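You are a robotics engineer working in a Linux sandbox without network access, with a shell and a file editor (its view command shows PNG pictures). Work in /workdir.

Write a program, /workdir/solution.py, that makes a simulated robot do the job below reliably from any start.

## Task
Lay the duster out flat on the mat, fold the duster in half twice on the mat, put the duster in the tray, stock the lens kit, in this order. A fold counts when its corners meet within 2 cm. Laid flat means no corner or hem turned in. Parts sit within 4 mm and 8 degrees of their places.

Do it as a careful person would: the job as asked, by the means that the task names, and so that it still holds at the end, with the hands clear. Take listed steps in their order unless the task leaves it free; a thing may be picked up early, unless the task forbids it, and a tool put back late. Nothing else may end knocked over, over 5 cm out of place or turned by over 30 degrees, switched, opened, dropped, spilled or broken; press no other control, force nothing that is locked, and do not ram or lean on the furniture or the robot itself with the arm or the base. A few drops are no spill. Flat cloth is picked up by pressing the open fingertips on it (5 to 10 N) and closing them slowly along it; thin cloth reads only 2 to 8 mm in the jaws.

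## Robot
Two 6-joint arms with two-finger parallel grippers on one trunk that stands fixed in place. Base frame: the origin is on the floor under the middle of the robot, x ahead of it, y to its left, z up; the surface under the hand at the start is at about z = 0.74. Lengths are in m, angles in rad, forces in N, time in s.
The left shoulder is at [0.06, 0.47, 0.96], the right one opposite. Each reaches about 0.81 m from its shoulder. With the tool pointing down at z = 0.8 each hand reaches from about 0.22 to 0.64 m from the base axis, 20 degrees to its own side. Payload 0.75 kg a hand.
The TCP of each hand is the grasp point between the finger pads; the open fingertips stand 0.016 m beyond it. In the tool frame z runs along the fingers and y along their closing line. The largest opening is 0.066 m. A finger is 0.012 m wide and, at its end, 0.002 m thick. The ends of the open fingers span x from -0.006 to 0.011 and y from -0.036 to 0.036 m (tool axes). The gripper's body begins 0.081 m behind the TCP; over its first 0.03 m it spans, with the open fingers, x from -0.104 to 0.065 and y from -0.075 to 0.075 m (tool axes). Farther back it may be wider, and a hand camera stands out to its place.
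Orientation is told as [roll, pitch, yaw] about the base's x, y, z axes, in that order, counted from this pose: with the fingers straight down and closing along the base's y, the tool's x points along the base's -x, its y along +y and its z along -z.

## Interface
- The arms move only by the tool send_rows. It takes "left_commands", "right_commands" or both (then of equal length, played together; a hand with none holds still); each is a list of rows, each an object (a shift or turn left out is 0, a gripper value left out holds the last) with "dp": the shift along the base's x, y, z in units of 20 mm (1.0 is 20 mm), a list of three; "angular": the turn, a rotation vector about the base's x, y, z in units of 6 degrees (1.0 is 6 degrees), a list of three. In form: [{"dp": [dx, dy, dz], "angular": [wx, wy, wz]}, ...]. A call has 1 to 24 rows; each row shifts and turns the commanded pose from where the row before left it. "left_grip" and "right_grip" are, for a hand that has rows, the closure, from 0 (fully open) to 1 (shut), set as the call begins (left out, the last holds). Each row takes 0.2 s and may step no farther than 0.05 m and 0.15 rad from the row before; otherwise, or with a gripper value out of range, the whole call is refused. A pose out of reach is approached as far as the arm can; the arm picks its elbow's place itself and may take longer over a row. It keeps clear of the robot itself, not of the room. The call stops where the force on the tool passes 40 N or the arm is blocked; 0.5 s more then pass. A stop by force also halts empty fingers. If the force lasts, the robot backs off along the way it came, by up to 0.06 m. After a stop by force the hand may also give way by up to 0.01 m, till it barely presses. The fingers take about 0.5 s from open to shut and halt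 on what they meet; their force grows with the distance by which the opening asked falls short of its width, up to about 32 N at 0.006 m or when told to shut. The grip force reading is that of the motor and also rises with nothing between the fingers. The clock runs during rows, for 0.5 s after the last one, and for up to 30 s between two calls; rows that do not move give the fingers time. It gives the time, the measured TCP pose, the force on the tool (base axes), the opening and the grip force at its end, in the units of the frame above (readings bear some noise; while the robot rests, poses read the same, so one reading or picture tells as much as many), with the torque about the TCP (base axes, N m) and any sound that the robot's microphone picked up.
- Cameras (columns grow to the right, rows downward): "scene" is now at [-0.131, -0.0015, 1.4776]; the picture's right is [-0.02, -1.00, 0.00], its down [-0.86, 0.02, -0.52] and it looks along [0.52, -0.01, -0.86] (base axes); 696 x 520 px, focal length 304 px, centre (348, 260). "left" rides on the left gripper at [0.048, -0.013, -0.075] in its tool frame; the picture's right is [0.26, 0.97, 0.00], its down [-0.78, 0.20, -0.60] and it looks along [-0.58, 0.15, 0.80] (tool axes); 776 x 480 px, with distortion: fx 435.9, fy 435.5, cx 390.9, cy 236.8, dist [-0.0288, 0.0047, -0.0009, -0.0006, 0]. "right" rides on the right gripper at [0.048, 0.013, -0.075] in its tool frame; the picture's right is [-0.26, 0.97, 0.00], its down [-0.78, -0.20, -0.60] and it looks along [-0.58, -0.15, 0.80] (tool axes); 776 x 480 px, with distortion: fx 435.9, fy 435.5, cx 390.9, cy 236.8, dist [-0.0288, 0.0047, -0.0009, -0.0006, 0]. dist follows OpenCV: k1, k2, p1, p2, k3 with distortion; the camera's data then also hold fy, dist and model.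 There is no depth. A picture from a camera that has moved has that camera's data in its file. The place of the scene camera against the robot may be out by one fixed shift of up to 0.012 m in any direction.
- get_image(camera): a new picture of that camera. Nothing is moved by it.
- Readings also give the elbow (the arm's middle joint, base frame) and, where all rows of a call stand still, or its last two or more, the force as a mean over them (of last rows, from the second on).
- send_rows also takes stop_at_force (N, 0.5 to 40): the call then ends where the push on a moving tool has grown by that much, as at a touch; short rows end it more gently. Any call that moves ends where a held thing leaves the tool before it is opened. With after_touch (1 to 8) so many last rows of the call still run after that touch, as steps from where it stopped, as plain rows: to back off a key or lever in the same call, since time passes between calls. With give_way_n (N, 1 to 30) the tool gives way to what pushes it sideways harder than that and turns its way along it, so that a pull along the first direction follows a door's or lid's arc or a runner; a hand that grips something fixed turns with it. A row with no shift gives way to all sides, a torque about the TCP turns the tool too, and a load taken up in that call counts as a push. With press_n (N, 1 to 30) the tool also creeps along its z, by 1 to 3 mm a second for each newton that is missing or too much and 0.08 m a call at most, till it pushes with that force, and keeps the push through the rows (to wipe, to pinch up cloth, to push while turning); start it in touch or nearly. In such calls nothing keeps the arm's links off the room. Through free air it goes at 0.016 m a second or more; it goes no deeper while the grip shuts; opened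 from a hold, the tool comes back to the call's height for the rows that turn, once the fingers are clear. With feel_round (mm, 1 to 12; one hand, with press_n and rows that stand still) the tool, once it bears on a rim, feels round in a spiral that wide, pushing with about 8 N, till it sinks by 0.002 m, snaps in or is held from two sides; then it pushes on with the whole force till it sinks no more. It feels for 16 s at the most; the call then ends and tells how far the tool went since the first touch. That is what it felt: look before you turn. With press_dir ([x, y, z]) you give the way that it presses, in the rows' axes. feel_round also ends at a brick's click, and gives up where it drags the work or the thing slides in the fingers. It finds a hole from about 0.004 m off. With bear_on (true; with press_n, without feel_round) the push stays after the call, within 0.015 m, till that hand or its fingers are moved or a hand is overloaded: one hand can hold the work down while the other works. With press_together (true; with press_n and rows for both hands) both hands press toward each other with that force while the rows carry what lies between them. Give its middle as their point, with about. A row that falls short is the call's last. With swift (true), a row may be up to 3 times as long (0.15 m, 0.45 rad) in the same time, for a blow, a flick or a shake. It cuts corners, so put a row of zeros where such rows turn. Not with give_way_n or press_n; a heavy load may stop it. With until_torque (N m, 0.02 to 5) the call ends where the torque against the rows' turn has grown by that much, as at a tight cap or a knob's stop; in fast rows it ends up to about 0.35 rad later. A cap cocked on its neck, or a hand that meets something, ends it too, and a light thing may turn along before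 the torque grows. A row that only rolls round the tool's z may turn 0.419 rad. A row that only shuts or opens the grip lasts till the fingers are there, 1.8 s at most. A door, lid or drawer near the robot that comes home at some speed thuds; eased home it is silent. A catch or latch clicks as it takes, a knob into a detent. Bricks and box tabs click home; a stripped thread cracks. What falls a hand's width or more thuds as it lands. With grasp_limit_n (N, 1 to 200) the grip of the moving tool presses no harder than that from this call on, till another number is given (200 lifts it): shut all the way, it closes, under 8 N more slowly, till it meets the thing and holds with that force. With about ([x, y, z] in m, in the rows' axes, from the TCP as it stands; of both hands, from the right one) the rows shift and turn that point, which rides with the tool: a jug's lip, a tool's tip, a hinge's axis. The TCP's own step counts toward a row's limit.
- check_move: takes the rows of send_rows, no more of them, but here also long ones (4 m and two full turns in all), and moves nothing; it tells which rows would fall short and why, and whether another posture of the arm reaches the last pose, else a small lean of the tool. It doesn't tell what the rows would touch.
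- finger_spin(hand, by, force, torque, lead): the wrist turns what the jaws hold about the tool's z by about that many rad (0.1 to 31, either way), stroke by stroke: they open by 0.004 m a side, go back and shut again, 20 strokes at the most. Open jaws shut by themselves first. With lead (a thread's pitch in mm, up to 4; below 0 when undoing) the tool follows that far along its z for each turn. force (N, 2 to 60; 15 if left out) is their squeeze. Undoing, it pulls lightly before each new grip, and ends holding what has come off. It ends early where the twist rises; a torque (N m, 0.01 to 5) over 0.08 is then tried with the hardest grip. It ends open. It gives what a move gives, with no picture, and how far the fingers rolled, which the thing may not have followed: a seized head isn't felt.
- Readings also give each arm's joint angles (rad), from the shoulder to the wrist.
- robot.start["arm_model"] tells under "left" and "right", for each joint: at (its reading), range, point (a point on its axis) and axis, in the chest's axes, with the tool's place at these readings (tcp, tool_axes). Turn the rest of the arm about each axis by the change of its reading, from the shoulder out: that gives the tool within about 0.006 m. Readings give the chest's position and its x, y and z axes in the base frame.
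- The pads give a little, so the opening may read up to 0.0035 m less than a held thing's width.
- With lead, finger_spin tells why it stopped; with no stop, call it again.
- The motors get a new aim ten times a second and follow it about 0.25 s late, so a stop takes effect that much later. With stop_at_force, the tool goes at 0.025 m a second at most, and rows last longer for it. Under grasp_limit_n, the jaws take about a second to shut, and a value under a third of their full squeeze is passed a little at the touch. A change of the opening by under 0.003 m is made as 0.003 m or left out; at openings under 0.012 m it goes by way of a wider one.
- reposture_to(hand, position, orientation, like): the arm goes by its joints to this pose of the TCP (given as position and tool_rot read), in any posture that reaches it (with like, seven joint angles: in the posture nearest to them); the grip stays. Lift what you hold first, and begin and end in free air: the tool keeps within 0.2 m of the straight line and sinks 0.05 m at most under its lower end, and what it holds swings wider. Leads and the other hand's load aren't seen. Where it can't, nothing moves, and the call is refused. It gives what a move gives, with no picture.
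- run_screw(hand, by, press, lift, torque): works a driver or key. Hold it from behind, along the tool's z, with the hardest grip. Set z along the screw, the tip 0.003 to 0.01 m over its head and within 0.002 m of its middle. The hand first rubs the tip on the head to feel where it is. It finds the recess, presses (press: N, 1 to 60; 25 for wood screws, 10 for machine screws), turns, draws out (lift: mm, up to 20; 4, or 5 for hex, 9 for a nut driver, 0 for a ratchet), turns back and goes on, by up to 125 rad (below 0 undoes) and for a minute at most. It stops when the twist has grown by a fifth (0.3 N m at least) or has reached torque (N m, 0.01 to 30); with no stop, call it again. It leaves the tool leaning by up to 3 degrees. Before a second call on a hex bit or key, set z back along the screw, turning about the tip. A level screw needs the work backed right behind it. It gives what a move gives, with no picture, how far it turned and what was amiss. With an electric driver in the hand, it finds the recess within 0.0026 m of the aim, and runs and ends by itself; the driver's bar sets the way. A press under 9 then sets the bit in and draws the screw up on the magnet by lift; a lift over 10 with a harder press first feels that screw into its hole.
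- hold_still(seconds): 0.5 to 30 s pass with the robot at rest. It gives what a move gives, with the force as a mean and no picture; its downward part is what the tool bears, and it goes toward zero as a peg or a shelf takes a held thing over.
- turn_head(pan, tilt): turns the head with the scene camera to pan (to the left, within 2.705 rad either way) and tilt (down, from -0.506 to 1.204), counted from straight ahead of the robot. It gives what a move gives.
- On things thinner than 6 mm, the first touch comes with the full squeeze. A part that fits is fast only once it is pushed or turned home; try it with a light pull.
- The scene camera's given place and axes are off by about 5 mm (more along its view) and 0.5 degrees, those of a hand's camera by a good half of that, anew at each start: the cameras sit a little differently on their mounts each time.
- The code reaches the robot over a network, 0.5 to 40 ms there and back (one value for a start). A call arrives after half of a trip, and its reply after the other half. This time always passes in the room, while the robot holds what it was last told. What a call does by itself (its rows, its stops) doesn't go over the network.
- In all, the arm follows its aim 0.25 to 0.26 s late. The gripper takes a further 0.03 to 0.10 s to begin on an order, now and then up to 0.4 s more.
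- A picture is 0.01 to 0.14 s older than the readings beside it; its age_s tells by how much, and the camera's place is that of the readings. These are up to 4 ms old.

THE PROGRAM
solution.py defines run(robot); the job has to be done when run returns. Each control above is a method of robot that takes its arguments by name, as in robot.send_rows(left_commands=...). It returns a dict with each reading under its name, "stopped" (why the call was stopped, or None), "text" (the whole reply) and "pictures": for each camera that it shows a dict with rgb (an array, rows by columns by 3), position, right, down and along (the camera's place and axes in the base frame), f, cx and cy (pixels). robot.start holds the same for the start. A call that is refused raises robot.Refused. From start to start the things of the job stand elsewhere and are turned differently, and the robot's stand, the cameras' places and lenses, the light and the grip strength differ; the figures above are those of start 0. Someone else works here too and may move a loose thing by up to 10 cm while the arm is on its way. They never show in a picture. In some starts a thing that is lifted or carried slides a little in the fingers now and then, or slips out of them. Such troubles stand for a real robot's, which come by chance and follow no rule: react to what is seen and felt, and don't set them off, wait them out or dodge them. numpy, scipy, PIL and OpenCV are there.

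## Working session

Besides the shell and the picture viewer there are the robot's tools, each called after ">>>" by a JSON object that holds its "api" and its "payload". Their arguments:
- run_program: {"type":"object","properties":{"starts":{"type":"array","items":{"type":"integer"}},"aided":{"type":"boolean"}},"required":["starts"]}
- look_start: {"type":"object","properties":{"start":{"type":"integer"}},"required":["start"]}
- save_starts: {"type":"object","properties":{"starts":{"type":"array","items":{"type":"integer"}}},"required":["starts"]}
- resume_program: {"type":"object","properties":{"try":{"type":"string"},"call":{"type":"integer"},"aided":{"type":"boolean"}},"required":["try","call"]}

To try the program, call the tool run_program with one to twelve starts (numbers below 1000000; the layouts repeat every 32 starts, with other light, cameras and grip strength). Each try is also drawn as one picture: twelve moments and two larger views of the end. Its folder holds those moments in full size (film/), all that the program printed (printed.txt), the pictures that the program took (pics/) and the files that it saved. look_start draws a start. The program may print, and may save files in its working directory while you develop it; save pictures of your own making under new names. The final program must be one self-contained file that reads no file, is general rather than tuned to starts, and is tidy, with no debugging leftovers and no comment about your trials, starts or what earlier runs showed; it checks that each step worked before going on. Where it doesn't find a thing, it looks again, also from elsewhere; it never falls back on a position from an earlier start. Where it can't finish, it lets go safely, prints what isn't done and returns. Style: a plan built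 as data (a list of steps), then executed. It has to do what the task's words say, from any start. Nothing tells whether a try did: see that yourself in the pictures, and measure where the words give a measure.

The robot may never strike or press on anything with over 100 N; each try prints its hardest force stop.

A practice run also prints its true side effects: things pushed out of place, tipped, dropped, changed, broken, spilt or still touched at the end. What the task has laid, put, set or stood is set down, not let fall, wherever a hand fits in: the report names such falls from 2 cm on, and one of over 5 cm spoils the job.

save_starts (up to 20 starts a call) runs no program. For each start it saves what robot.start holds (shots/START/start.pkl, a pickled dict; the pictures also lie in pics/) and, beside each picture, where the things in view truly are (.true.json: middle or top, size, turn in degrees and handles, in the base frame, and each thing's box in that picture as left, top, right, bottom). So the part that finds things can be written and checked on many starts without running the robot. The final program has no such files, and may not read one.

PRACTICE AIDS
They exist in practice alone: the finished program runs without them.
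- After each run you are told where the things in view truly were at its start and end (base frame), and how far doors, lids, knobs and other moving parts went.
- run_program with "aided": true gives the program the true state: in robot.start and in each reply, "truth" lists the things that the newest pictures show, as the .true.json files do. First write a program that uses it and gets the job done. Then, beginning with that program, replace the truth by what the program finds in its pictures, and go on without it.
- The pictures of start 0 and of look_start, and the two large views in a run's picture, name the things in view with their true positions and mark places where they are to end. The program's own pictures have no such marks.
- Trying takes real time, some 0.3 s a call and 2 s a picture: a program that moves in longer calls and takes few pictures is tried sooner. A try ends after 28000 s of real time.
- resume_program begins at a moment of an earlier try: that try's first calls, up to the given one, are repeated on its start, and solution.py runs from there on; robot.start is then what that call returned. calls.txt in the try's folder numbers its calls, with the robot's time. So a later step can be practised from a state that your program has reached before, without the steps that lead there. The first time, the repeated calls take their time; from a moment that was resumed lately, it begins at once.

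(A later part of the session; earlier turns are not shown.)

```bash
cd /workdir && cat src/05_dev.py src/10_geometry.py src/90_plan.py
```

```text
import time, pickle, traceback
import numpy as np, cv2
_T0=time.time(); _log=open('log.txt','w'); _N=[0]; TRUTH={}; _calls=[0]; MAXCALLS=[150]
def _f(x):
    if isinstance(x,np.ndarray): return np.round(x,3).tolist()
    if isinstance(x,(float,np.floating)): return round(float(x),4)
    if isinstance(x,(list,tuple)): return [_f(y) for y in x]
    if isinstance(x,dict): return {k:_f(y) for k,y in x.items()}
    return x
def log(*a): print(*[_f(x) for x in a],file=_log,flush=True)
def show(rig,hands):
    L=rig.state
    log('  >',_calls[0],L['time'],*[f"{h[0]} {_f(rig.pose(h)[:3])} {rig.pose(h)[3:].round().astype(int).tolist()} F{L[h+'_contact_force']} w{L[h+'_width']}/{L[h+'_grip_force']}" for h in hands],(L['stopped'] or '')[:100],'SHORT '+L['text'][L['text'].find('short by')-90:][:160].replace('\n',' ') if 'short by' in L['text'] else '')
def save(name,rgb,marks=(),text='',scale=1):
    im=cv2.resize(np.ascontiguousarray(rgb),None,fx=scale,fy=scale,interpolation=cv2.INTER_CUBIC)
    for i,m in enumerate(marks):
        if np.abs(m).max()<1e4: cv2.drawMarker(im,tuple(int(round((v+0.5)*scale)) for v in m),[(255,0,255),(0,255,0),(255,0,0),(0,255,255)][i%4],0,9,1)
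    if im.shape[:2]==(480,776): im=np.ascontiguousarray(im[::-1,::-1])
    cv2.putText(im,text,(2,im.shape[0]-6),0,0.5,(255,255,255))
    _N[0]+=1; cv2.imwrite(f'{name}_{_N[0]:03d}.png',im[...,::-1]); log('  pic',f'{name}_{_N[0]:03d}',text,'rt',round(time.time()-_T0))
def dump(name,obj): pickle.dump(obj,open(f'{name}_{_N[0]:03d}_{_calls[0]}.pkl','wb'))
class Spy:
    def __init__(s,r): s._r=r; s.start=r.start; s.Refused=r.Refused; s._t(r.start)
    def _t(s,o):
        for t in o.get('truth') or []: TRUTH[t['name']+('2' if t['name']=='tray' and 'top' in t else '')]=t
    def __getattr__(s,k):
        def f(**kw):
            _calls[0]+=1; assert _calls[0]<MAXCALLS[0],'too many calls'; o=getattr(s._r,k)(**kw); s._t(o); return o
        return f
def dev(fn):
    def run(robot):
        try: fn(Spy(robot))
        except Exception: log(traceback.format_exc()); print('EXC')
    return run
def own(): return np.array(TRUTH['duster']['own_corners']) if 'duster' in TRUTH else np.zeros((0,3))
def off_corner(p):
    c=own()
    if not len(c): return None
    d=np.linalg.norm(c[:,:len(p)]-p,axis=1); return (int(d.argmin()),round(d.min()*1000))
def hp(rig,h,text=''):
    v=rig.look(h); p,a=rig.tool(h); w=rig.width(h)/2; im=v.rgb.copy()
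    for c in own(): cv2.drawMarker(im,tuple(int(x) for x in np.clip(v.project(c),-999,999)),(255,0,0),0,9,1)
    save('h',np.ascontiguousarray(im[::-1,::-1][130:480,160:620]),text=f"{h[0]} {text} w{rig.width(h)*1000:.1f} {off_corner(rig.tips(h))}")
def vp(view,chart,text,marks=()):
    im=chart.rgb.copy(); t=TRUTH.get('duster')
    for i,c in enumerate(own()): cv2.circle(im,tuple(int(round(x)) for x in chart.pixels(view.on_plane(view.project(c)))),2,(255,0,0),-1)
    log('TOP',text,t and (t['own_corners'],t['lies_open'],t['top_z']))
    save('v',im,[chart.pixels(m) for m in marks],f"{text} {t and t['lies_open']}")
def _dots(v,pts,im,col):
    for q in v.project(np.array(pts)): cv2.circle(im,tuple(np.clip(q,-999,1999).round().astype(int).tolist()),1,col,-1)
def kp(v,p,foot,axis,text):
    im=(255*(v.rgb/255.)**0.7).astype(np.uint8); front,side,d,h=[a[0] for a in facing(v,foot[None],axis[None])]
    z,r,sl,_=p.slices(0.004).T; g=np.arccos(np.clip((r+sl*(h-z))/d,-1,1))
    pts=[foot+zz*axis+rr*(np.cos(a)*front+np.sin(a)*side) for sg in (1,-1) for zz,rr,a in zip(z,r,sg*g)]
    pts+=[foot+zz*axis+rr*(np.cos(a)*front+np.sin(a)*side) for zz,rr in [(0,p.radius)]+[(b[0],b[2]) for b in p.bands] for a in np.linspace(-1.1,1.1,7)]
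    _dots(v,pts,im,(0,255,0)); save('k',im,text=text); log('KP',p.name,text)
def kr(v,rack,text):
    im=v.rgb.copy(); _dots(v,placed(rack_edges(0),rack)[0],im,(255,0,255)); save('k',im,text=text); log('KR',rack,text)
def true_gap(p):
    if p.name not in TRUTH or 'tray' not in TRUTH: return None
    tr=TRUTH['tray']; yaw=tr['yaw']+90; r0=np.r_[np.array(tr['centre'][:2])+0.108*towards(yaw),RACK_TOP,yaw]; t=TRUTH[p.name]
    return ((hole_of(p,r0)-np.r_[t['centre'][:2],t['foot_top_z'][0]])*1000).round(),t['tilt']
def sv(rig,t=''): save('s',rig.look('scene').rgb[120:400,200:580],scale=1.5,text=t)
def spread_of():
    c=own()
    if not len(c): return None
    return (np.linalg.norm(c[:,None,:2]-c[:,:2],axis=2).max()*1000).round(), ((c-[*c[0,:2],TABLE])*1000).round().astype(int).tolist()
def gaps():
    c=own()
    if not len(c): return None
    d=np.linalg.norm(c[:,None,:2]-c[:,:2],axis=2); return (np.sort(d,axis=1)[:,1:].max(0)*1000).round().tolist(), TRUTH['duster']['lies_open'], TRUTH['duster']['top_z']
def sv2(rig,t=''): save('s',rig.look('scene').rgb[0:360,170:530],text=t)
def closeups(rig,sh):
    c=sh.corners[0]; out=[]
    for yaw,tilt in [(-90,10),(-125,25)]:
        v=look_closely(rig,{'left':c-[0.01,0.01]},{'left':(yaw,tilt)})['left']; out.append((v.rgb,v.position,v.axes,v.lens,v.distortion))
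        im=v.rgb.copy(); _dots(v,own(),im,(255,0,0)); save('c',im,text=f'{yaw} {gaps()}')
    dump('close',(out,own(),sh.corners))
def cp(rig,h,text,pts=()):
    v=rig.look(h); im=v.rgb.copy()
    if len(own()): _dots(v,own(),im,(255,0,0))
    if len(pts): _dots(v,pts,im,(255,0,255))
    save('c',im,text=text); dump('cp',(v.rgb,v.position,v.axes,v.lens,v.distortion,text,rig.tips('left'),rig.tips('right'),own())); return v
"""Spread the duster, fold it twice, lay it in the tray and stock the lens kit.

Lengths are in metres, angles in degrees, places in the base frame.  A hand's
pose is (x, y, z, yaw, lean_x, lean_y): the jaws close at right angles to the
heading yaw, and the fingers lean from straight down towards (lean_x, lean_y).
"""
from dataclasses import dataclass
from functools import partial
from itertools import permutations

import cv2
import numpy as np
from numpy.linalg import norm
from scipy.ndimage import gaussian_filter1d, gaussian_laplace, minimum_filter1d
from scipy.optimize import least_squares
from scipy.spatial.transform import Rotation

HANDS, LEFT, RIGHT = ("left", "right"), ("left",), ("right",)
SIDE_OF = {"left": 1, "right": -1}
SHOULDER = {"left": np.array([0.06, 0.47, 0.96]), "right": np.array([0.06, -0.47, 0.96])}
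UPPER_ARM, FOREARM, WRIST_TO_TCP = 0.3059, 0.3, 0.2
FINGERTIP, FULL_OPENING = 0.016, 0.066
PARKED = {"left": (0.25, 0.45, 1.05, -10, 10, 0), "right": (0.25, -0.33, 1.05, 30, 9, 5)}
POSE_SCALE = np.array([1, 1, 1, 0.002, 0.002, 0.002])
UP = np.array([0.0, 0.0, 1.0])
FINGERS_DOWN = np.diag([-1.0, 1.0, -1.0])

TABLE = 0.741
MAT_HALF = np.array([0.19, 0.20])
SIDE = 0.316


class Failed(Exception):
    """A step could not be done."""


# ---------------------------------------------------------------- geometry

def unit(v):
    return np.asarray(v, float) / norm(v)


def heading(v):
    return np.degrees(np.arctan2(v[1], v[0]))


def towards(angle):
    return np.array([np.cos(np.radians(angle)), np.sin(np.radians(angle))])


def wrap(angle):
    return (angle + 180) % 360 - 180


def at(p, z):
    return np.array([p[0], p[1], z], float)


def bearing(hand, p):
    return heading((p[0] - SHOULDER[hand][0], p[1] - SHOULDER[hand][1]))


def turn(rotvec):
    return Rotation.from_rotvec(rotvec).as_matrix()


def turn_between(a, b):
    return Rotation.from_matrix(b @ a.T).as_rotvec()


def leaning(lean_x, lean_y):
    return turn(np.radians([lean_y, -lean_x, 0]))


def tool_axes(yaw, lean_x, lean_y):
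    return leaning(lean_x, lean_y) @ turn(UP * np.radians(yaw)) @ FINGERS_DOWN


def lowest_edge(axes):
    """Where the fingertips first meet the table, from the TCP."""
    return axes @ [np.interp(-axes[2, 0], [-0.15, 0.15], [-0.003, 0.0075]), 0, FINGERTIP]


def tips_at(p, z, yaw, tilt=0, lean=None):
    """The pose with the fingertips over p at height z, tilted towards the heading lean (or yaw)."""
    wrist = np.r_[yaw, tilt * towards(yaw if lean is None else lean)]
    return np.r_[at(p, z) - lowest_edge(tool_axes(*wrist)), wrist]


def posture(hand, p, axes):
    """Joint angles (rad) for a pose, and the tool's twist per radian of each joint."""
    shoulder, along = SHOULDER[hand], axes[:, 2]
    wrist = p - WRIST_TO_TCP * along
    span = wrist - shoulder
    length = np.clip(norm(span), 0.05, UPPER_ARM + FOREARM - 1e-4)
    outward = unit(at(span, 0))
    sideways = np.cross(UP, outward)
    lean = np.arctan2(span @ outward, span[2]) - np.arccos(
        (UPPER_ARM ** 2 + length ** 2 - FOREARM ** 2) / (2 * UPPER_ARM * length))
    bend = np.arccos((length ** 2 - UPPER_ARM ** 2 - FOREARM ** 2) / (2 * UPPER_ARM * FOREARM))
    elbow = shoulder + UPPER_ARM * (outward * np.sin(lean) + UP * np.cos(lean))
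    forearm = outward * np.sin(lean + bend) + UP * np.cos(lean + bend)
    hinge = unit(np.cross(forearm, along) + 1e-9)
    angles = np.array([
        np.arctan2(span[1], span[0]), lean, bend,
        np.arctan2(sideways @ along, np.cross(sideways, forearm) @ along),
        np.arccos(np.clip(forearm @ along, -1, 1)),
        np.arctan2(np.cross(hinge, axes[:, 1]) @ along, hinge @ axes[:, 1])])
    about = np.array([UP, sideways, sideways, forearm, hinge, along])
    levers = p - np.array([shoulder, shoulder, elbow, wrist, wrist, wrist])
    return angles, np.c_[about, np.cross(about, levers)].T


def reachable(hand, pose, least_bend=0.4):
    """Whether a pose keeps clear of joint limits, full stretch and a straight wrist."""
    angles, _ = posture(hand, np.asarray(pose[:3], float), tool_axes(*pose[3:]))
    roll = 2.7 if pose[2] > 0.9 else 1.5
    return bool(np.all(angles > [-1.7, -1.5, least_bend, -roll, 0.22, -2.85])
                and np.all(angles < [1.7, 1.37, 2.45, roll, 2.05, 2.85]))


def leant(pose, lean):
    """The pose with that much more lean, turned about the fingertips."""
    wrist = pose[3:] + np.r_[0, lean]
    return np.r_[pose[:3] + FINGERTIP * (tool_axes(*pose[3:]) - tool_axes(*wrist))[:, 2], wrist]


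def within_reach(hand, pose):
    """The pose with the least added lean at which it is reachable; high up, with room to spare."""
    outward = towards(bearing(hand, pose))
    for least_bend in (np.interp(pose[2], [0.83, 0.95], [0.4, 0.75]), 0.55, 0.4, 0.25):
        for extra in sorted(range(-40, 82, 2), key=abs):
            if reachable(hand, leant(pose, extra * outward), least_bend):
                return leant(pose, extra * outward)
    return pose


# ---------------------------------------------------------------- the job

@dataclass
class Step:
    """A step of the job. check tells whether act has worked; begun is the step to go back to if the work is spoilt."""
    name: str
    act: callable
    check: callable
    begun: int


def make_plan():
    plan = [Step("lay the duster out flat", spread, lies_flat, 0),
            Step("fold the duster once", fold_once, lies_doubled, 0),
            Step("fold the duster again", fold_twice, lies_quartered, 0),
            Step("put the duster in the tray", put_in_tray, lies_in_tray, 0)]
    first = len(plan)
    for count, part in enumerate(KIT, 1):
        plan.append(Step(f"stock the {part.name}", partial(stock, part=part), partial(are_stocked, parts=KIT[:count]), first))
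    return plan


def succeeds(rig, action, *arguments):
    """Whether an action runs to its end, and a check comes out true."""
    try:
        outcome = action(rig, *arguments)
    except (Failed, rig.robot.Refused, ValueError, cv2.error, np.linalg.LinAlgError) as trouble:
        print(trouble)
        log("TROUBLE", _calls[0], str(trouble)[:300], "" if isinstance(trouble, Failed) else traceback.format_exc())  #D
        return False
    return outcome is None or bool(outcome)


def execute(rig, mat, plan, setbacks=12):
    """Work through the plan, and return the steps that are not done.

    A step that fails is tried once more if the step before it still holds; otherwise the work is begun anew.
    """
    index, repeated = 0, False
    while index < len(plan) and setbacks:
        step = plan[index]
        log("STEP", step.name, rig.state["time"], _calls[0])  #D
        if succeeds(rig, step.act, mat) and succeeds(rig, step.check, mat):
            log("DONE", step.name, rig.state["time"], _calls[0], gaps())  #D
            if index + 1 == STOP_AFTER: return []  #D
            if index + 1 == CYCLE: index = -1  #D
            index, repeated = index + 1, False
            continue
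        print("did not work:", step.name)
        log("FAILED", step.name, rig.state["time"], _calls[0], gaps())  #D
        setbacks -= 1
        repeated = (index > step.begun and not repeated and not hands_holding(rig)
                    and succeeds(rig, plan[index - 1].check, mat))
        index = index if repeated else step.begun
    return plan[index:]


def clear_hands(rig, mat):
    """Set down on the mat whatever is still held, and take the hands away."""
    if any(has_part(rig, part) for part in KIT):
        hop(rig, np.r_[mat - [0.1, 0.14], TABLE + 0.1, rig.pose("right")[3:]], CARRYING)
        rig.stay(RIGHT, rows=24, **PRESS)
        let_go(rig, RIGHT, FULL_OPENING)
    empty_hands(rig, mat)
    rig.park()


def run(robot):
    rig, plan = Rig(robot), make_plan()
    try:
        mat = survey(rig)
        log("CAL", mat.tolist(), {k: v.round(5).tolist() for k, v in rig.errors.items()}); pickle.dump((mat, rig.errors), open("cal.pkl", "wb"))  #D
        plan = execute(rig, mat, plan)
        if not plan and outline_in_bay(rig, mat) is None:
            print("not done: the duster no longer lies in the tray")
        clear_hands(rig, mat)
    except (Failed, robot.Refused) as trouble:
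        print(trouble)
    for step in plan:
        print("not done:", step.name)
```

>>> {"api": "run_program", "payload": {"starts": [72,94,64,65,66,68,69,70,71,74,76,77], "aided": true}}

```text
start 72: the program ran to its end; ended at 574 s after 419 calls; force stops 0; side effects: lens cloth is still touched; picture: runs/126_start72/film.png
truly, at the start (base frame, m): duster middle [0.472, 0.224, 0.763], its own corners [[0.415, 0.292, 0.741], [0.485, 0.228, 0.746], [0.571, 0.125, 0.741], [0.444, 0.181, 0.741]], 19% lying open; mat top [0.513, 0.239, 0.741], turned -90.0 degrees; tray top [0.453, -0.086, 0.744], turned -90.0 degrees; lens spray bottle middle [0.515, -0.266, 0.788], turned -111.0 degrees; lens brush middle [0.654, -0.163, 0.79], turned -60.0 degrees; air blower middle [0.416, -0.238, 0.79], turned 22.0 degrees; swab tube middle [0.533, -0.32, 0.78], turned -174.0 degrees; tray middle [0.485, -0.086, 0.752], turned -90.0 degrees
truly, at the end (base frame, m): duster middle [0.47, 0.23, 1.129], its own corners [[0.47, 0.219, 0.965], [0.467, 0.029, 1.167], [0.501, 0.23, 1.015], [0.469, 0.455, 1.176]], 21% lying open; mat top [0.513, 0.239, 0.741], turned -90.0 degrees; tray top [0.453, -0.086, 0.744], turned -90.0 degrees; lens spray bottle middle [0.515, -0.266, 0.788], turned -111.0 degrees; lens brush middle [0.654, -0.163, 0.79], turned -60.0 degrees; air blower middle [0.416, -0.238, 0.79], turned 22.0 degrees; swab tube middle [0.533, -0.32, 0.78], turned -174.0 degrees
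did not work: lay the duster out flat
did not work: lay the duster out flat
the duster is not where it was
did not work: fold the duster once
EXC

start 94: the program ran to its end; ended at 576 s after 419 calls; force stops 0; side effects: lens cloth is still touched; picture: runs/126_start94/film.png
truly, at the start (base frame, m): duster middle [0.494, 0.23, 0.762], its own corners [[0.465, 0.326, 0.741], [0.517, 0.25, 0.758], [0.569, 0.114, 0.741], [0.407, 0.165, 0.746]], 24% lying open; mat top [0.463, 0.289, 0.741], turned -90.0 degrees; tray top [0.403, -0.036, 0.744], turned -90.0 degrees; lens spray bottle middle [0.296, -0.193, 0.788], turned 57.0 degrees; lens brush middle [0.572, -0.243, 0.79], turned -87.0 degrees; air blower middle [0.407, -0.235, 0.79], turned -28.0 degrees; swab tube middle [0.505, -0.21, 0.78], turned -75.0 degrees; tray middle [0.435, -0.036, 0.752], turned -90.0 degrees
truly, at the end (base frame, m): duster middle [0.411, 0.249, 1.106], its own corners [[0.428, 0.357, 1.174], [0.434, 0.364, 0.923], [0.42, 0.349, 1.185], [0.409, 0.049, 1.181]], 16% lying open; mat top [0.463, 0.289, 0.741], turned -90.0 degrees; tray top [0.403, -0.036, 0.744], turned -90.0 degrees; lens spray bottle middle [0.296, -0.193, 0.788], turned 57.0 degrees; lens brush middle [0.572, -0.243, 0.79], turned -87.0 degrees; air blower middle [0.407, -0.235, 0.79], turned -28.0 degrees; swab tube middle [0.505, -0.21, 0.78], turned -75.0 degrees; tray middle [0.435, -0.036, 0.752], turned -90.0 degrees
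did not work: fold the duster once
EXC

start 64: the program ran to its end; ended at 574 s after 419 calls; force stops 0; side effects: lens cloth is still touched; picture: runs/126_start64/film.png
truly, at the start (base frame, m): duster middle [0.465, 0.035, 0.756], its own corners [[0.46, 0.122, 0.741], [0.512, 0.048, 0.754], [0.449, -0.105, 0.743], [0.418, 0.025, 0.745]], 19% lying open; mat top [0.463, 0.089, 0.741], turned -90.0 degrees; tray top [0.403, -0.236, 0.744], turned -90.0 degrees; lens spray bottle middle [0.498, -0.416, 0.788], turned -163.0 degrees; lens brush middle [0.546, -0.381, 0.79], turned -57.0 degrees; air blower middle [0.737, -0.421, 0.79], turned 53.0 degrees; swab tube middle [0.309, -0.417, 0.78], turned 154.0 degrees; tray middle [0.435, -0.236, 0.752], turned -90.0 degrees
truly, at the end (base frame, m): duster middle [0.391, -0.064, 1.207], its own corners [[0.367, -0.096, 1.114], [0.441, -0.038, 1.01], [0.37, -0.064, 1.151], [0.364, -0.098, 1.403]], 16% lying open; mat top [0.463, 0.089, 0.741], turned -90.0 degrees; tray top [0.403, -0.236, 0.744], turned -90.0 degrees; lens spray bottle middle [0.498, -0.416, 0.788], turned -163.0 degrees; lens brush middle [0.546, -0.381, 0.79], turned -57.0 degrees; air blower middle [0.737, -0.421, 0.79], turned 53.0 degrees; swab tube middle [0.309, -0.417, 0.78], turned 154.0 degrees; thumb nut middle [0.348, 0.434, 0.747], turned -90.0 degrees; screw terminal middle [0.323, 0.584, 0.756], turned -90.0 degrees; thumb nut middle [0.383, 0.499, 0.747], turned -90.0 degrees; screw terminal middle [0.323, 0.616, 0.756], turned -90.0 degrees; thumb nut middle [0.423, 0.434, 0.747], turned -90.0 degrees; supply module middle [0.473, 0.544, 0.761], turned -95.0 degrees; clamp bar middle [0.538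, 0.439, 0.744], turned 0.0 degrees
did not work: fold the duster again
EXC

start 65: the program ran to its end; ended at 573 s after 419 calls; force stops 0; side effects: lens cloth is still touched; picture: runs/126_start65/film.png
truly, at the start (base frame, m): duster middle [0.448, 0.166, 0.763], its own corners [[0.369, 0.222, 0.741], [0.459, 0.182, 0.742], [0.532, 0.06, 0.741], [0.54, 0.192, 0.742]], 20% lying open; mat top [0.463, 0.189, 0.741], turned -90.0 degrees; tray top [0.403, -0.136, 0.744], turned -90.0 degrees; lens spray bottle middle [0.439, -0.324, 0.788], turned 95.0 degrees; lens brush middle [0.584, -0.278, 0.79], turned -62.0 degrees; air blower middle [0.647, -0.208, 0.79], turned 89.0 degrees; swab tube middle [0.651, -0.292, 0.78], turned 47.0 degrees; tray middle [0.435, -0.136, 0.752], turned -90.0 degrees
truly, at the end (base frame, m): duster middle [0.408, 0.158, 0.746], its own corners [[0.469, 0.238, 0.749], [0.476, 0.236, 0.741], [0.479, 0.236, 0.744], [0.479, 0.234, 0.745]], 22% lying open; mat top [0.463, 0.189, 0.741], turned -90.0 degrees; tray top [0.403, -0.136, 0.744], turned -90.0 degrees; lens spray bottle middle [0.439, -0.324, 0.788], turned 95.0 degrees; lens brush middle [0.584, -0.278, 0.79], turned -62.0 degrees; air blower middle [0.647, -0.208, 0.79], turned 89.0 degrees; swab tube middle [0.651, -0.292, 0.78], turned 47.0 degrees; tray middle [0.435, -0.136, 0.752], turned -90.0 degrees; thumb nut middle [0.348, 0.534, 0.747], turned -90.0 degrees; thumb nut middle [0.423, 0.534, 0.747], turned -90.0 degrees; thumb nut middle [0.383, 0.599, 0.747], turned -90.0 degrees; screw terminal middle [0.323, 0.684, 0.756], turned -90.0 degrees; screw terminal middle [0.323, 0.716, 0.756], turned -90.0 degrees; supply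 module middle [0.473, 0.644, 0.761], turned -95.0 degrees; clamp bar middle [0.538, 0.539, 0.744], turned 0.0 degrees
EXC

start 66: the program ran to its end; ended at 589 s after 419 calls; force stops 0; side effects: lens cloth is still touched; picture: runs/126_start66/film.png
truly, at the start (base frame, m): duster middle [0.551, 0.108, 0.761], its own corners [[0.515, 0.182, 0.741], [0.577, 0.123, 0.75], [0.607, -0.019, 0.741], [0.642, 0.106, 0.741]], 22% lying open; mat top [0.513, 0.089, 0.741], turned -90.0 degrees; tray top [0.453, -0.236, 0.744], turned -90.0 degrees; lens spray bottle middle [0.444, -0.391, 0.788], turned 132.0 degrees; lens brush middle [0.662, -0.441, 0.79], turned -110.0 degrees; air blower middle [0.713, -0.398, 0.79], turned -99.0 degrees; swab tube middle [0.37, -0.423, 0.78], turned 1.0 degrees
truly, at the end (base frame, m): duster middle [0.406, 0.062, 1.211], its own corners [[0.385, 0.141, 1.166], [0.403, 0.013, 1.005], [0.446, 0.079, 1.138], [0.409, 0.091, 1.415]], 16% lying open; mat top [0.513, 0.089, 0.741], turned -90.0 degrees; tray top [0.453, -0.236, 0.744], turned -90.0 degrees; lens spray bottle middle [0.444, -0.391, 0.788], turned 132.0 degrees; swab tube middle [0.37, -0.423, 0.78], turned 1.0 degrees; tray middle [0.485, -0.236, 0.752], turned -90.0 degrees
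did not work: fold the duster again
EXC

start 68: the program ran to its end; ended at 575 s after 419 calls; force stops 0; side effects: lens cloth is still touched; picture: runs/126_start68/film.png
truly, at the start (base frame, m): duster middle [0.477, 0.146, 0.76], its own corners [[0.47, 0.228, 0.741], [0.515, 0.163, 0.741], [0.456, 0.003, 0.743], [0.536, 0.152, 0.742]], 21% lying open; mat top [0.463, 0.189, 0.741], turned -90.0 degrees; tray top [0.403, -0.136, 0.744], turned -90.0 degrees; lens spray bottle middle [0.651, -0.227, 0.788], turned -163.0 degrees; lens brush middle [0.651, -0.314, 0.79], turned -60.0 degrees; air blower middle [0.402, -0.309, 0.79], turned -78.0 degrees; swab tube middle [0.541, -0.339, 0.78], turned -107.0 degrees; tray middle [0.435, -0.136, 0.752], turned -90.0 degrees
truly, at the end (base frame, m): duster middle [0.298, 0.226, 0.753], its own corners [[0.342, 0.277, 0.748], [0.244, 0.438, 0.741], [0.464, 0.215, 0.741], [0.274, 0.019, 0.783]], 51% lying open; mat top [0.463, 0.189, 0.741], turned -90.0 degrees; lens spray bottle middle [0.651, -0.227, 0.788], turned -163.0 degrees; lens brush middle [0.651, -0.314, 0.79], turned -60.0 degrees; swab tube middle [0.541, -0.339, 0.78], turned -107.0 degrees; tray middle [0.435, -0.136, 0.752], turned -90.0 degrees; thumb nut middle [0.423, 0.534, 0.747], turned -90.0 degrees; thumb nut middle [0.348, 0.534, 0.747], turned -90.0 degrees; clamp bar middle [0.538, 0.539, 0.744], turned 0.0 degrees; thumb nut middle [0.383, 0.599, 0.747], turned -90.0 degrees; supply module middle [0.473, 0.644, 0.761], turned -95.0 degrees; backup battery middle [0.573, 0.644, 0.761], turned -86.0 degrees
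did not work: put the duster in the tray
EXC

start 69: the program ran to its end; ended at 584 s after 419 calls; force stops 0; side effects: lens cloth is still touched; picture: runs/126_start69/film.png
truly, at the start (base frame, m): duster middle [0.408, 0.177, 0.761], its own corners [[0.355, 0.236, 0.741], [0.423, 0.199, 0.752], [0.508, 0.087, 0.741], [0.47, 0.186, 0.748]], 18% lying open; mat top [0.463, 0.189, 0.741], turned -90.0 degrees; tray top [0.403, -0.136, 0.744], turned -90.0 degrees; lens spray bottle middle [0.314, -0.331, 0.788], turned -83.0 degrees; lens brush middle [0.646, -0.291, 0.79], turned -87.0 degrees; air blower middle [0.58, -0.361, 0.79], turned -106.0 degrees; swab tube middle [0.619, -0.131, 0.78], turned -168.0 degrees; tray middle [0.435, -0.136, 0.752], turned -90.0 degrees
truly, at the end (base frame, m): duster middle [0.447, 0.271, 0.852], its own corners [[0.603, 0.263, 0.776], [0.603, 0.267, 0.776], [0.292, 0.287, 0.786], [0.292, 0.28, 0.778]], 8% lying open; lens brush middle [0.646, -0.291, 0.79], turned -87.0 degrees; air blower middle [0.58, -0.361, 0.79], turned -106.0 degrees; swab tube middle [0.619, -0.131, 0.78], turned -168.0 degrees; lens wipe carton middle [0.883, 0.299, 0.757], turned -87.0 degrees; thumb nut middle [0.348, 0.534, 0.747], turned -90.0 degrees; clamp bar middle [0.538, 0.539, 0.744], turned 0.0 degrees; thumb nut middle [0.423, 0.534, 0.747], turned -90.0 degrees; ferrule carton middle [0.888, 0.459, 0.777], turned -95.0 degrees; thumb nut middle [0.383, 0.599, 0.747], turned -90.0 degrees; backup battery middle [0.573, 0.644, 0.761], turned -86.0 degrees; leaflet middle [0.801, -0.099, 0.873], turned -81.0 degrees; supply module middle [0.473, 0.644, 0.761], turned -95.0 degrees; spare fuse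 carton middle [0.883, 0.569, 0.762], turned -86.0 degrees
EXC

start 70: the program ran to its end; ended at 570 s after 419 calls; force stops 1, the hardest at 42 N; side effects: lens cloth is still touched; picture: runs/126_start70/film.png
truly, at the start (base frame, m): duster middle [0.441, 0.149, 0.764], its own corners [[0.418, 0.224, 0.741], [0.467, 0.159, 0.741], [0.434, 0.009, 0.742], [0.503, 0.154, 0.741]], 20% lying open; tray top [0.403, -0.136, 0.744], turned -90.0 degrees; lens spray bottle middle [0.379, -0.305, 0.788], turned -79.0 degrees; lens brush middle [0.687, -0.238, 0.79], turned -116.0 degrees; air blower middle [0.324, -0.383, 0.79], turned -56.0 degrees; swab tube middle [0.498, -0.342, 0.78], turned 172.0 degrees; tray middle [0.435, -0.136, 0.752], turned -90.0 degrees
truly, at the end (base frame, m): duster middle [0.309, 0.222, 0.75], its own corners [[0.431, 0.257, 0.741], [0.248, 0.434, 0.741], [0.455, 0.198, 0.741], [0.268, 0.016, 0.799]], 49% lying open; mat top [0.463, 0.189, 0.741], turned -90.0 degrees; lens spray bottle middle [0.379, -0.305, 0.788], turned -79.0 degrees; lens brush middle [0.687, -0.238, 0.79], turned -116.0 degrees; air blower middle [0.324, -0.383, 0.79], turned -56.0 degrees; swab tube middle [0.498, -0.342, 0.78], turned 172.0 degrees; tray middle [0.435, -0.136, 0.752], turned -90.0 degrees; thumb nut middle [0.423, 0.534, 0.747], turned -90.0 degrees; thumb nut middle [0.348, 0.534, 0.747], turned -90.0 degrees; clamp bar middle [0.538, 0.539, 0.744], turned 0.0 degrees; thumb nut middle [0.383, 0.599, 0.747], turned -90.0 degrees; supply module middle [0.473, 0.644, 0.761], turned -95.0 degrees; backup battery middle [0.573, 0.644, 0.761], turned -86.0 degrees; screw terminal middle [0.323, 0.684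, 0.756], turned -90.0 degrees; leaflet middle [0.794, 0.01, 0.873], turned -88.0 degrees
did not work: fold the duster once
EXC

start 71: the program ran to its end; ended at 572 s after 419 calls; force stops 0; side effects: none; picture: runs/126_start71/film.png
truly, at the start (base frame, m): duster middle [0.466, 0.081, 0.761], its own corners [[0.455, 0.174, 0.741], [0.499, 0.097, 0.741], [0.455, -0.075, 0.742], [0.546, 0.074, 0.741]], 22% lying open; mat top [0.463, 0.089, 0.741], turned -90.0 degrees; tray top [0.403, -0.236, 0.744], turned -90.0 degrees; lens spray bottle middle [0.543, -0.41, 0.788], turned 95.0 degrees; lens brush middle [0.602, -0.444, 0.79], turned -93.0 degrees; air blower middle [0.358, -0.425, 0.79], turned -71.0 degrees; swab tube middle [0.773, -0.432, 0.78], turned 158.0 degrees; tray middle [0.435, -0.236, 0.752], turned -90.0 degrees
truly, at the end (base frame, m): duster middle [0.414, 0.162, 0.745], its own corners [[0.47, 0.237, 0.747], [0.476, 0.238, 0.741], [0.471, 0.238, 0.745], [0.487, 0.236, 0.746]], 25% lying open; mat top [0.463, 0.089, 0.741], turned -90.0 degrees; tray top [0.403, -0.236, 0.744], turned -90.0 degrees; lens spray bottle middle [0.543, -0.41, 0.788], turned 95.0 degrees; lens brush middle [0.602, -0.444, 0.79], turned -93.0 degrees; air blower middle [0.358, -0.425, 0.79], turned -71.0 degrees; swab tube middle [0.773, -0.432, 0.78], turned 158.0 degrees; thumb nut middle [0.348, 0.434, 0.747], turned -90.0 degrees; screw terminal middle [0.323, 0.584, 0.756], turned -90.0 degrees; thumb nut middle [0.383, 0.499, 0.747], turned -90.0 degrees; thumb nut middle [0.423, 0.434, 0.747], turned -90.0 degrees; screw terminal middle [0.323, 0.616, 0.756], turned -90.0 degrees; supply module middle [0.473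, 0.544, 0.761], turned -95.0 degrees; tray middle [0.435, -0.236, 0.752], turned -90.0 degrees; clamp bar middle [0.538, 0.439, 0.744], turned 0.0 degrees; backup battery middle [0.573, 0.544, 0.761], turned -86.0 degrees
did not work: fold the duster again
did not work: fold the duster again
EXC

start 74: the program ran to its end; ended at 578 s after 419 calls; force stops 0; side effects: lens cloth is still touched; picture: runs/126_start74/film.png
truly, at the start (base frame, m): duster middle [0.43, 0.172, 0.76], its own corners [[0.398, 0.24, 0.741], [0.451, 0.183, 0.741], [0.498, 0.053, 0.741], [0.387, 0.134, 0.763]], 18% lying open; mat top [0.463, 0.189, 0.741], turned -90.0 degrees; tray top [0.403, -0.136, 0.744], turned -90.0 degrees; lens spray bottle middle [0.467, -0.305, 0.788], turned -75.0 degrees; lens brush middle [0.634, -0.18, 0.79], turned -51.0 degrees; air blower middle [0.297, -0.338, 0.79], turned -83.0 degrees; swab tube middle [0.631, -0.355, 0.78], turned 99.0 degrees; tray middle [0.435, -0.136, 0.752], turned -90.0 degrees
truly, at the end (base frame, m): duster middle [0.341, 0.221, 0.749], its own corners [[0.489, 0.25, 0.743], [0.267, 0.433, 0.745], [0.474, 0.195, 0.741], [0.282, 0.015, 0.745]], 49% lying open; mat top [0.463, 0.189, 0.741], turned -90.0 degrees; lens spray bottle middle [0.467, -0.305, 0.788], turned -75.0 degrees; lens brush middle [0.634, -0.18, 0.79], turned -51.0 degrees; air blower middle [0.297, -0.338, 0.79], turned -83.0 degrees; swab tube middle [0.631, -0.355, 0.78], turned 99.0 degrees; tray middle [0.435, -0.136, 0.752], turned -90.0 degrees; thumb nut middle [0.423, 0.534, 0.747], turned -90.0 degrees; clamp bar middle [0.538, 0.539, 0.744], turned 0.0 degrees; thumb nut middle [0.348, 0.534,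 0.747], turned -90.0 degrees; thumb nut middle [0.383, 0.599, 0.747], turned -90.0 degrees; supply module middle [0.473, 0.644, 0.761], turned -95.0 degrees; backup battery middle [0.573, 0.644, 0.761], turned -86.0 degrees; lens wipe carton middle [0.883, 0.299, 0.757], turned -87.0 degrees
did not work: fold the duster again
EXC

start 76: the program ran to its end; ended at 603 s after 419 calls; force stops 0; side effects: none; picture: runs/126_start76/film.png
truly, at the start (base frame, m): duster middle [0.391, 0.083, 0.762], its own corners [[0.373, 0.175, 0.741], [0.422, 0.103, 0.742], [0.36, -0.069, 0.741], [0.452, 0.092, 0.741]], 22% lying open; mat top [0.463, 0.139, 0.741], turned -90.0 degrees; tray top [0.403, -0.186, 0.744], turned -90.0 degrees; lens spray bottle middle [0.618, -0.238, 0.788], turned -127.0 degrees; lens brush middle [0.716, -0.339, 0.79], turned -85.0 degrees; air blower middle [0.48, -0.356, 0.79], turned 139.0 degrees; swab tube middle [0.376, -0.4, 0.78], turned -12.0 degrees; tray middle [0.435, -0.186, 0.752], turned -90.0 degrees
truly, at the end (base frame, m): duster middle [0.439, 0.131, 0.742], its own corners [[0.601, -0.027, 0.741], [0.589, 0.282, 0.755], [0.285, 0.286, 0.742], [0.286, -0.023, 0.741]], 98% lying open; mat top [0.463, 0.139, 0.741], turned -90.0 degrees; tray top [0.403, -0.186, 0.744], turned -90.0 degrees; lens spray bottle middle [0.618, -0.238, 0.788], turned -127.0 degrees; lens brush middle [0.716, -0.339, 0.79], turned -85.0 degrees; air blower middle [0.48, -0.356, 0.79], turned 139.0 degrees; swab tube middle [0.376, -0.4, 0.78], turned -12.0 degrees; tray middle [0.435, -0.186, 0.752], turned -90.0 degrees; thumb nut middle [0.423, 0.484, 0.747], turned -90.0 degrees; thumb nut middle [0.348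, 0.484, 0.747], turned -90.0 degrees; clamp bar middle [0.538, 0.489, 0.744], turned 0.0 degrees; thumb nut middle [0.383, 0.549, 0.747], turned -90.0 degrees; supply module middle [0.473, 0.594, 0.761], turned -95.0 degrees; leaflet middle [0.772, -0.079, 0.873], turned -96.0 degrees; backup battery middle [0.573, 0.594, 0.761], turned -86.0 degrees; screw terminal middle [0.323, 0.634, 0.756], turned -90.0 degrees
EXC

start 77: the program ran to its end; ended at 609 s after 419 calls; force stops 0; side effects: none; picture: runs/126_start77/film.png
truly, at the start (base frame, m): duster middle [0.402, 0.168, 0.76], its own corners [[0.36, 0.245, 0.741], [0.426, 0.196, 0.742], [0.459, 0.042, 0.741], [0.376, 0.138, 0.764]], 18% lying open; mat top [0.463, 0.189, 0.741], turned -90.0 degrees; tray top [0.403, -0.136, 0.744], turned -90.0 degrees; lens spray bottle middle [0.365, -0.346, 0.788], turned -77.0 degrees; lens brush middle [0.664, -0.28, 0.79], turned -52.0 degrees; air blower middle [0.678, -0.135, 0.79], turned 143.0 degrees; swab tube middle [0.306, -0.293, 0.78], turned 82.0 degrees; tray middle [0.435, -0.136, 0.752], turned -90.0 degrees
truly, at the end (base frame, m): duster middle [0.428, 0.155, 0.742], its own corners [[0.583, 0.315, 0.745], [0.267, 0.306, 0.741], [0.276, -0.004, 0.743], [0.591, 0.004, 0.741]], 99% lying open; mat top [0.463, 0.189, 0.741], turned -90.0 degrees; lens spray bottle middle [0.365, -0.346, 0.788], turned -77.0 degrees; lens brush middle [0.664, -0.28, 0.79], turned -52.0 degrees; air blower middle [0.678, -0.135, 0.79], turned 143.0 degrees; swab tube middle [0.306, -0.293, 0.78], turned 82.0 degrees; tray middle [0.435, -0.136, 0.752], turned -90.0 degrees; clamp bar middle [0.538, 0.539, 0.744], turned 0.0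 degrees; thumb nut middle [0.423, 0.534, 0.747], turned -90.0 degrees; lens wipe carton middle [0.883, 0.299, 0.757], turned -87.0 degrees; thumb nut middle [0.348, 0.534, 0.747], turned -90.0 degrees; ferrule carton middle [0.888, 0.459, 0.777], turned -95.0 degrees; backup battery middle [0.573, 0.644, 0.761], turned -86.0 degrees; thumb nut middle [0.383, 0.599, 0.747], turned -90.0 degrees; supply module middle [0.473, 0.644, 0.761], turned -95.0 degrees; leaflet middle [0.83, -0.03, 0.873], turned -91.0 degrees
EXC
```

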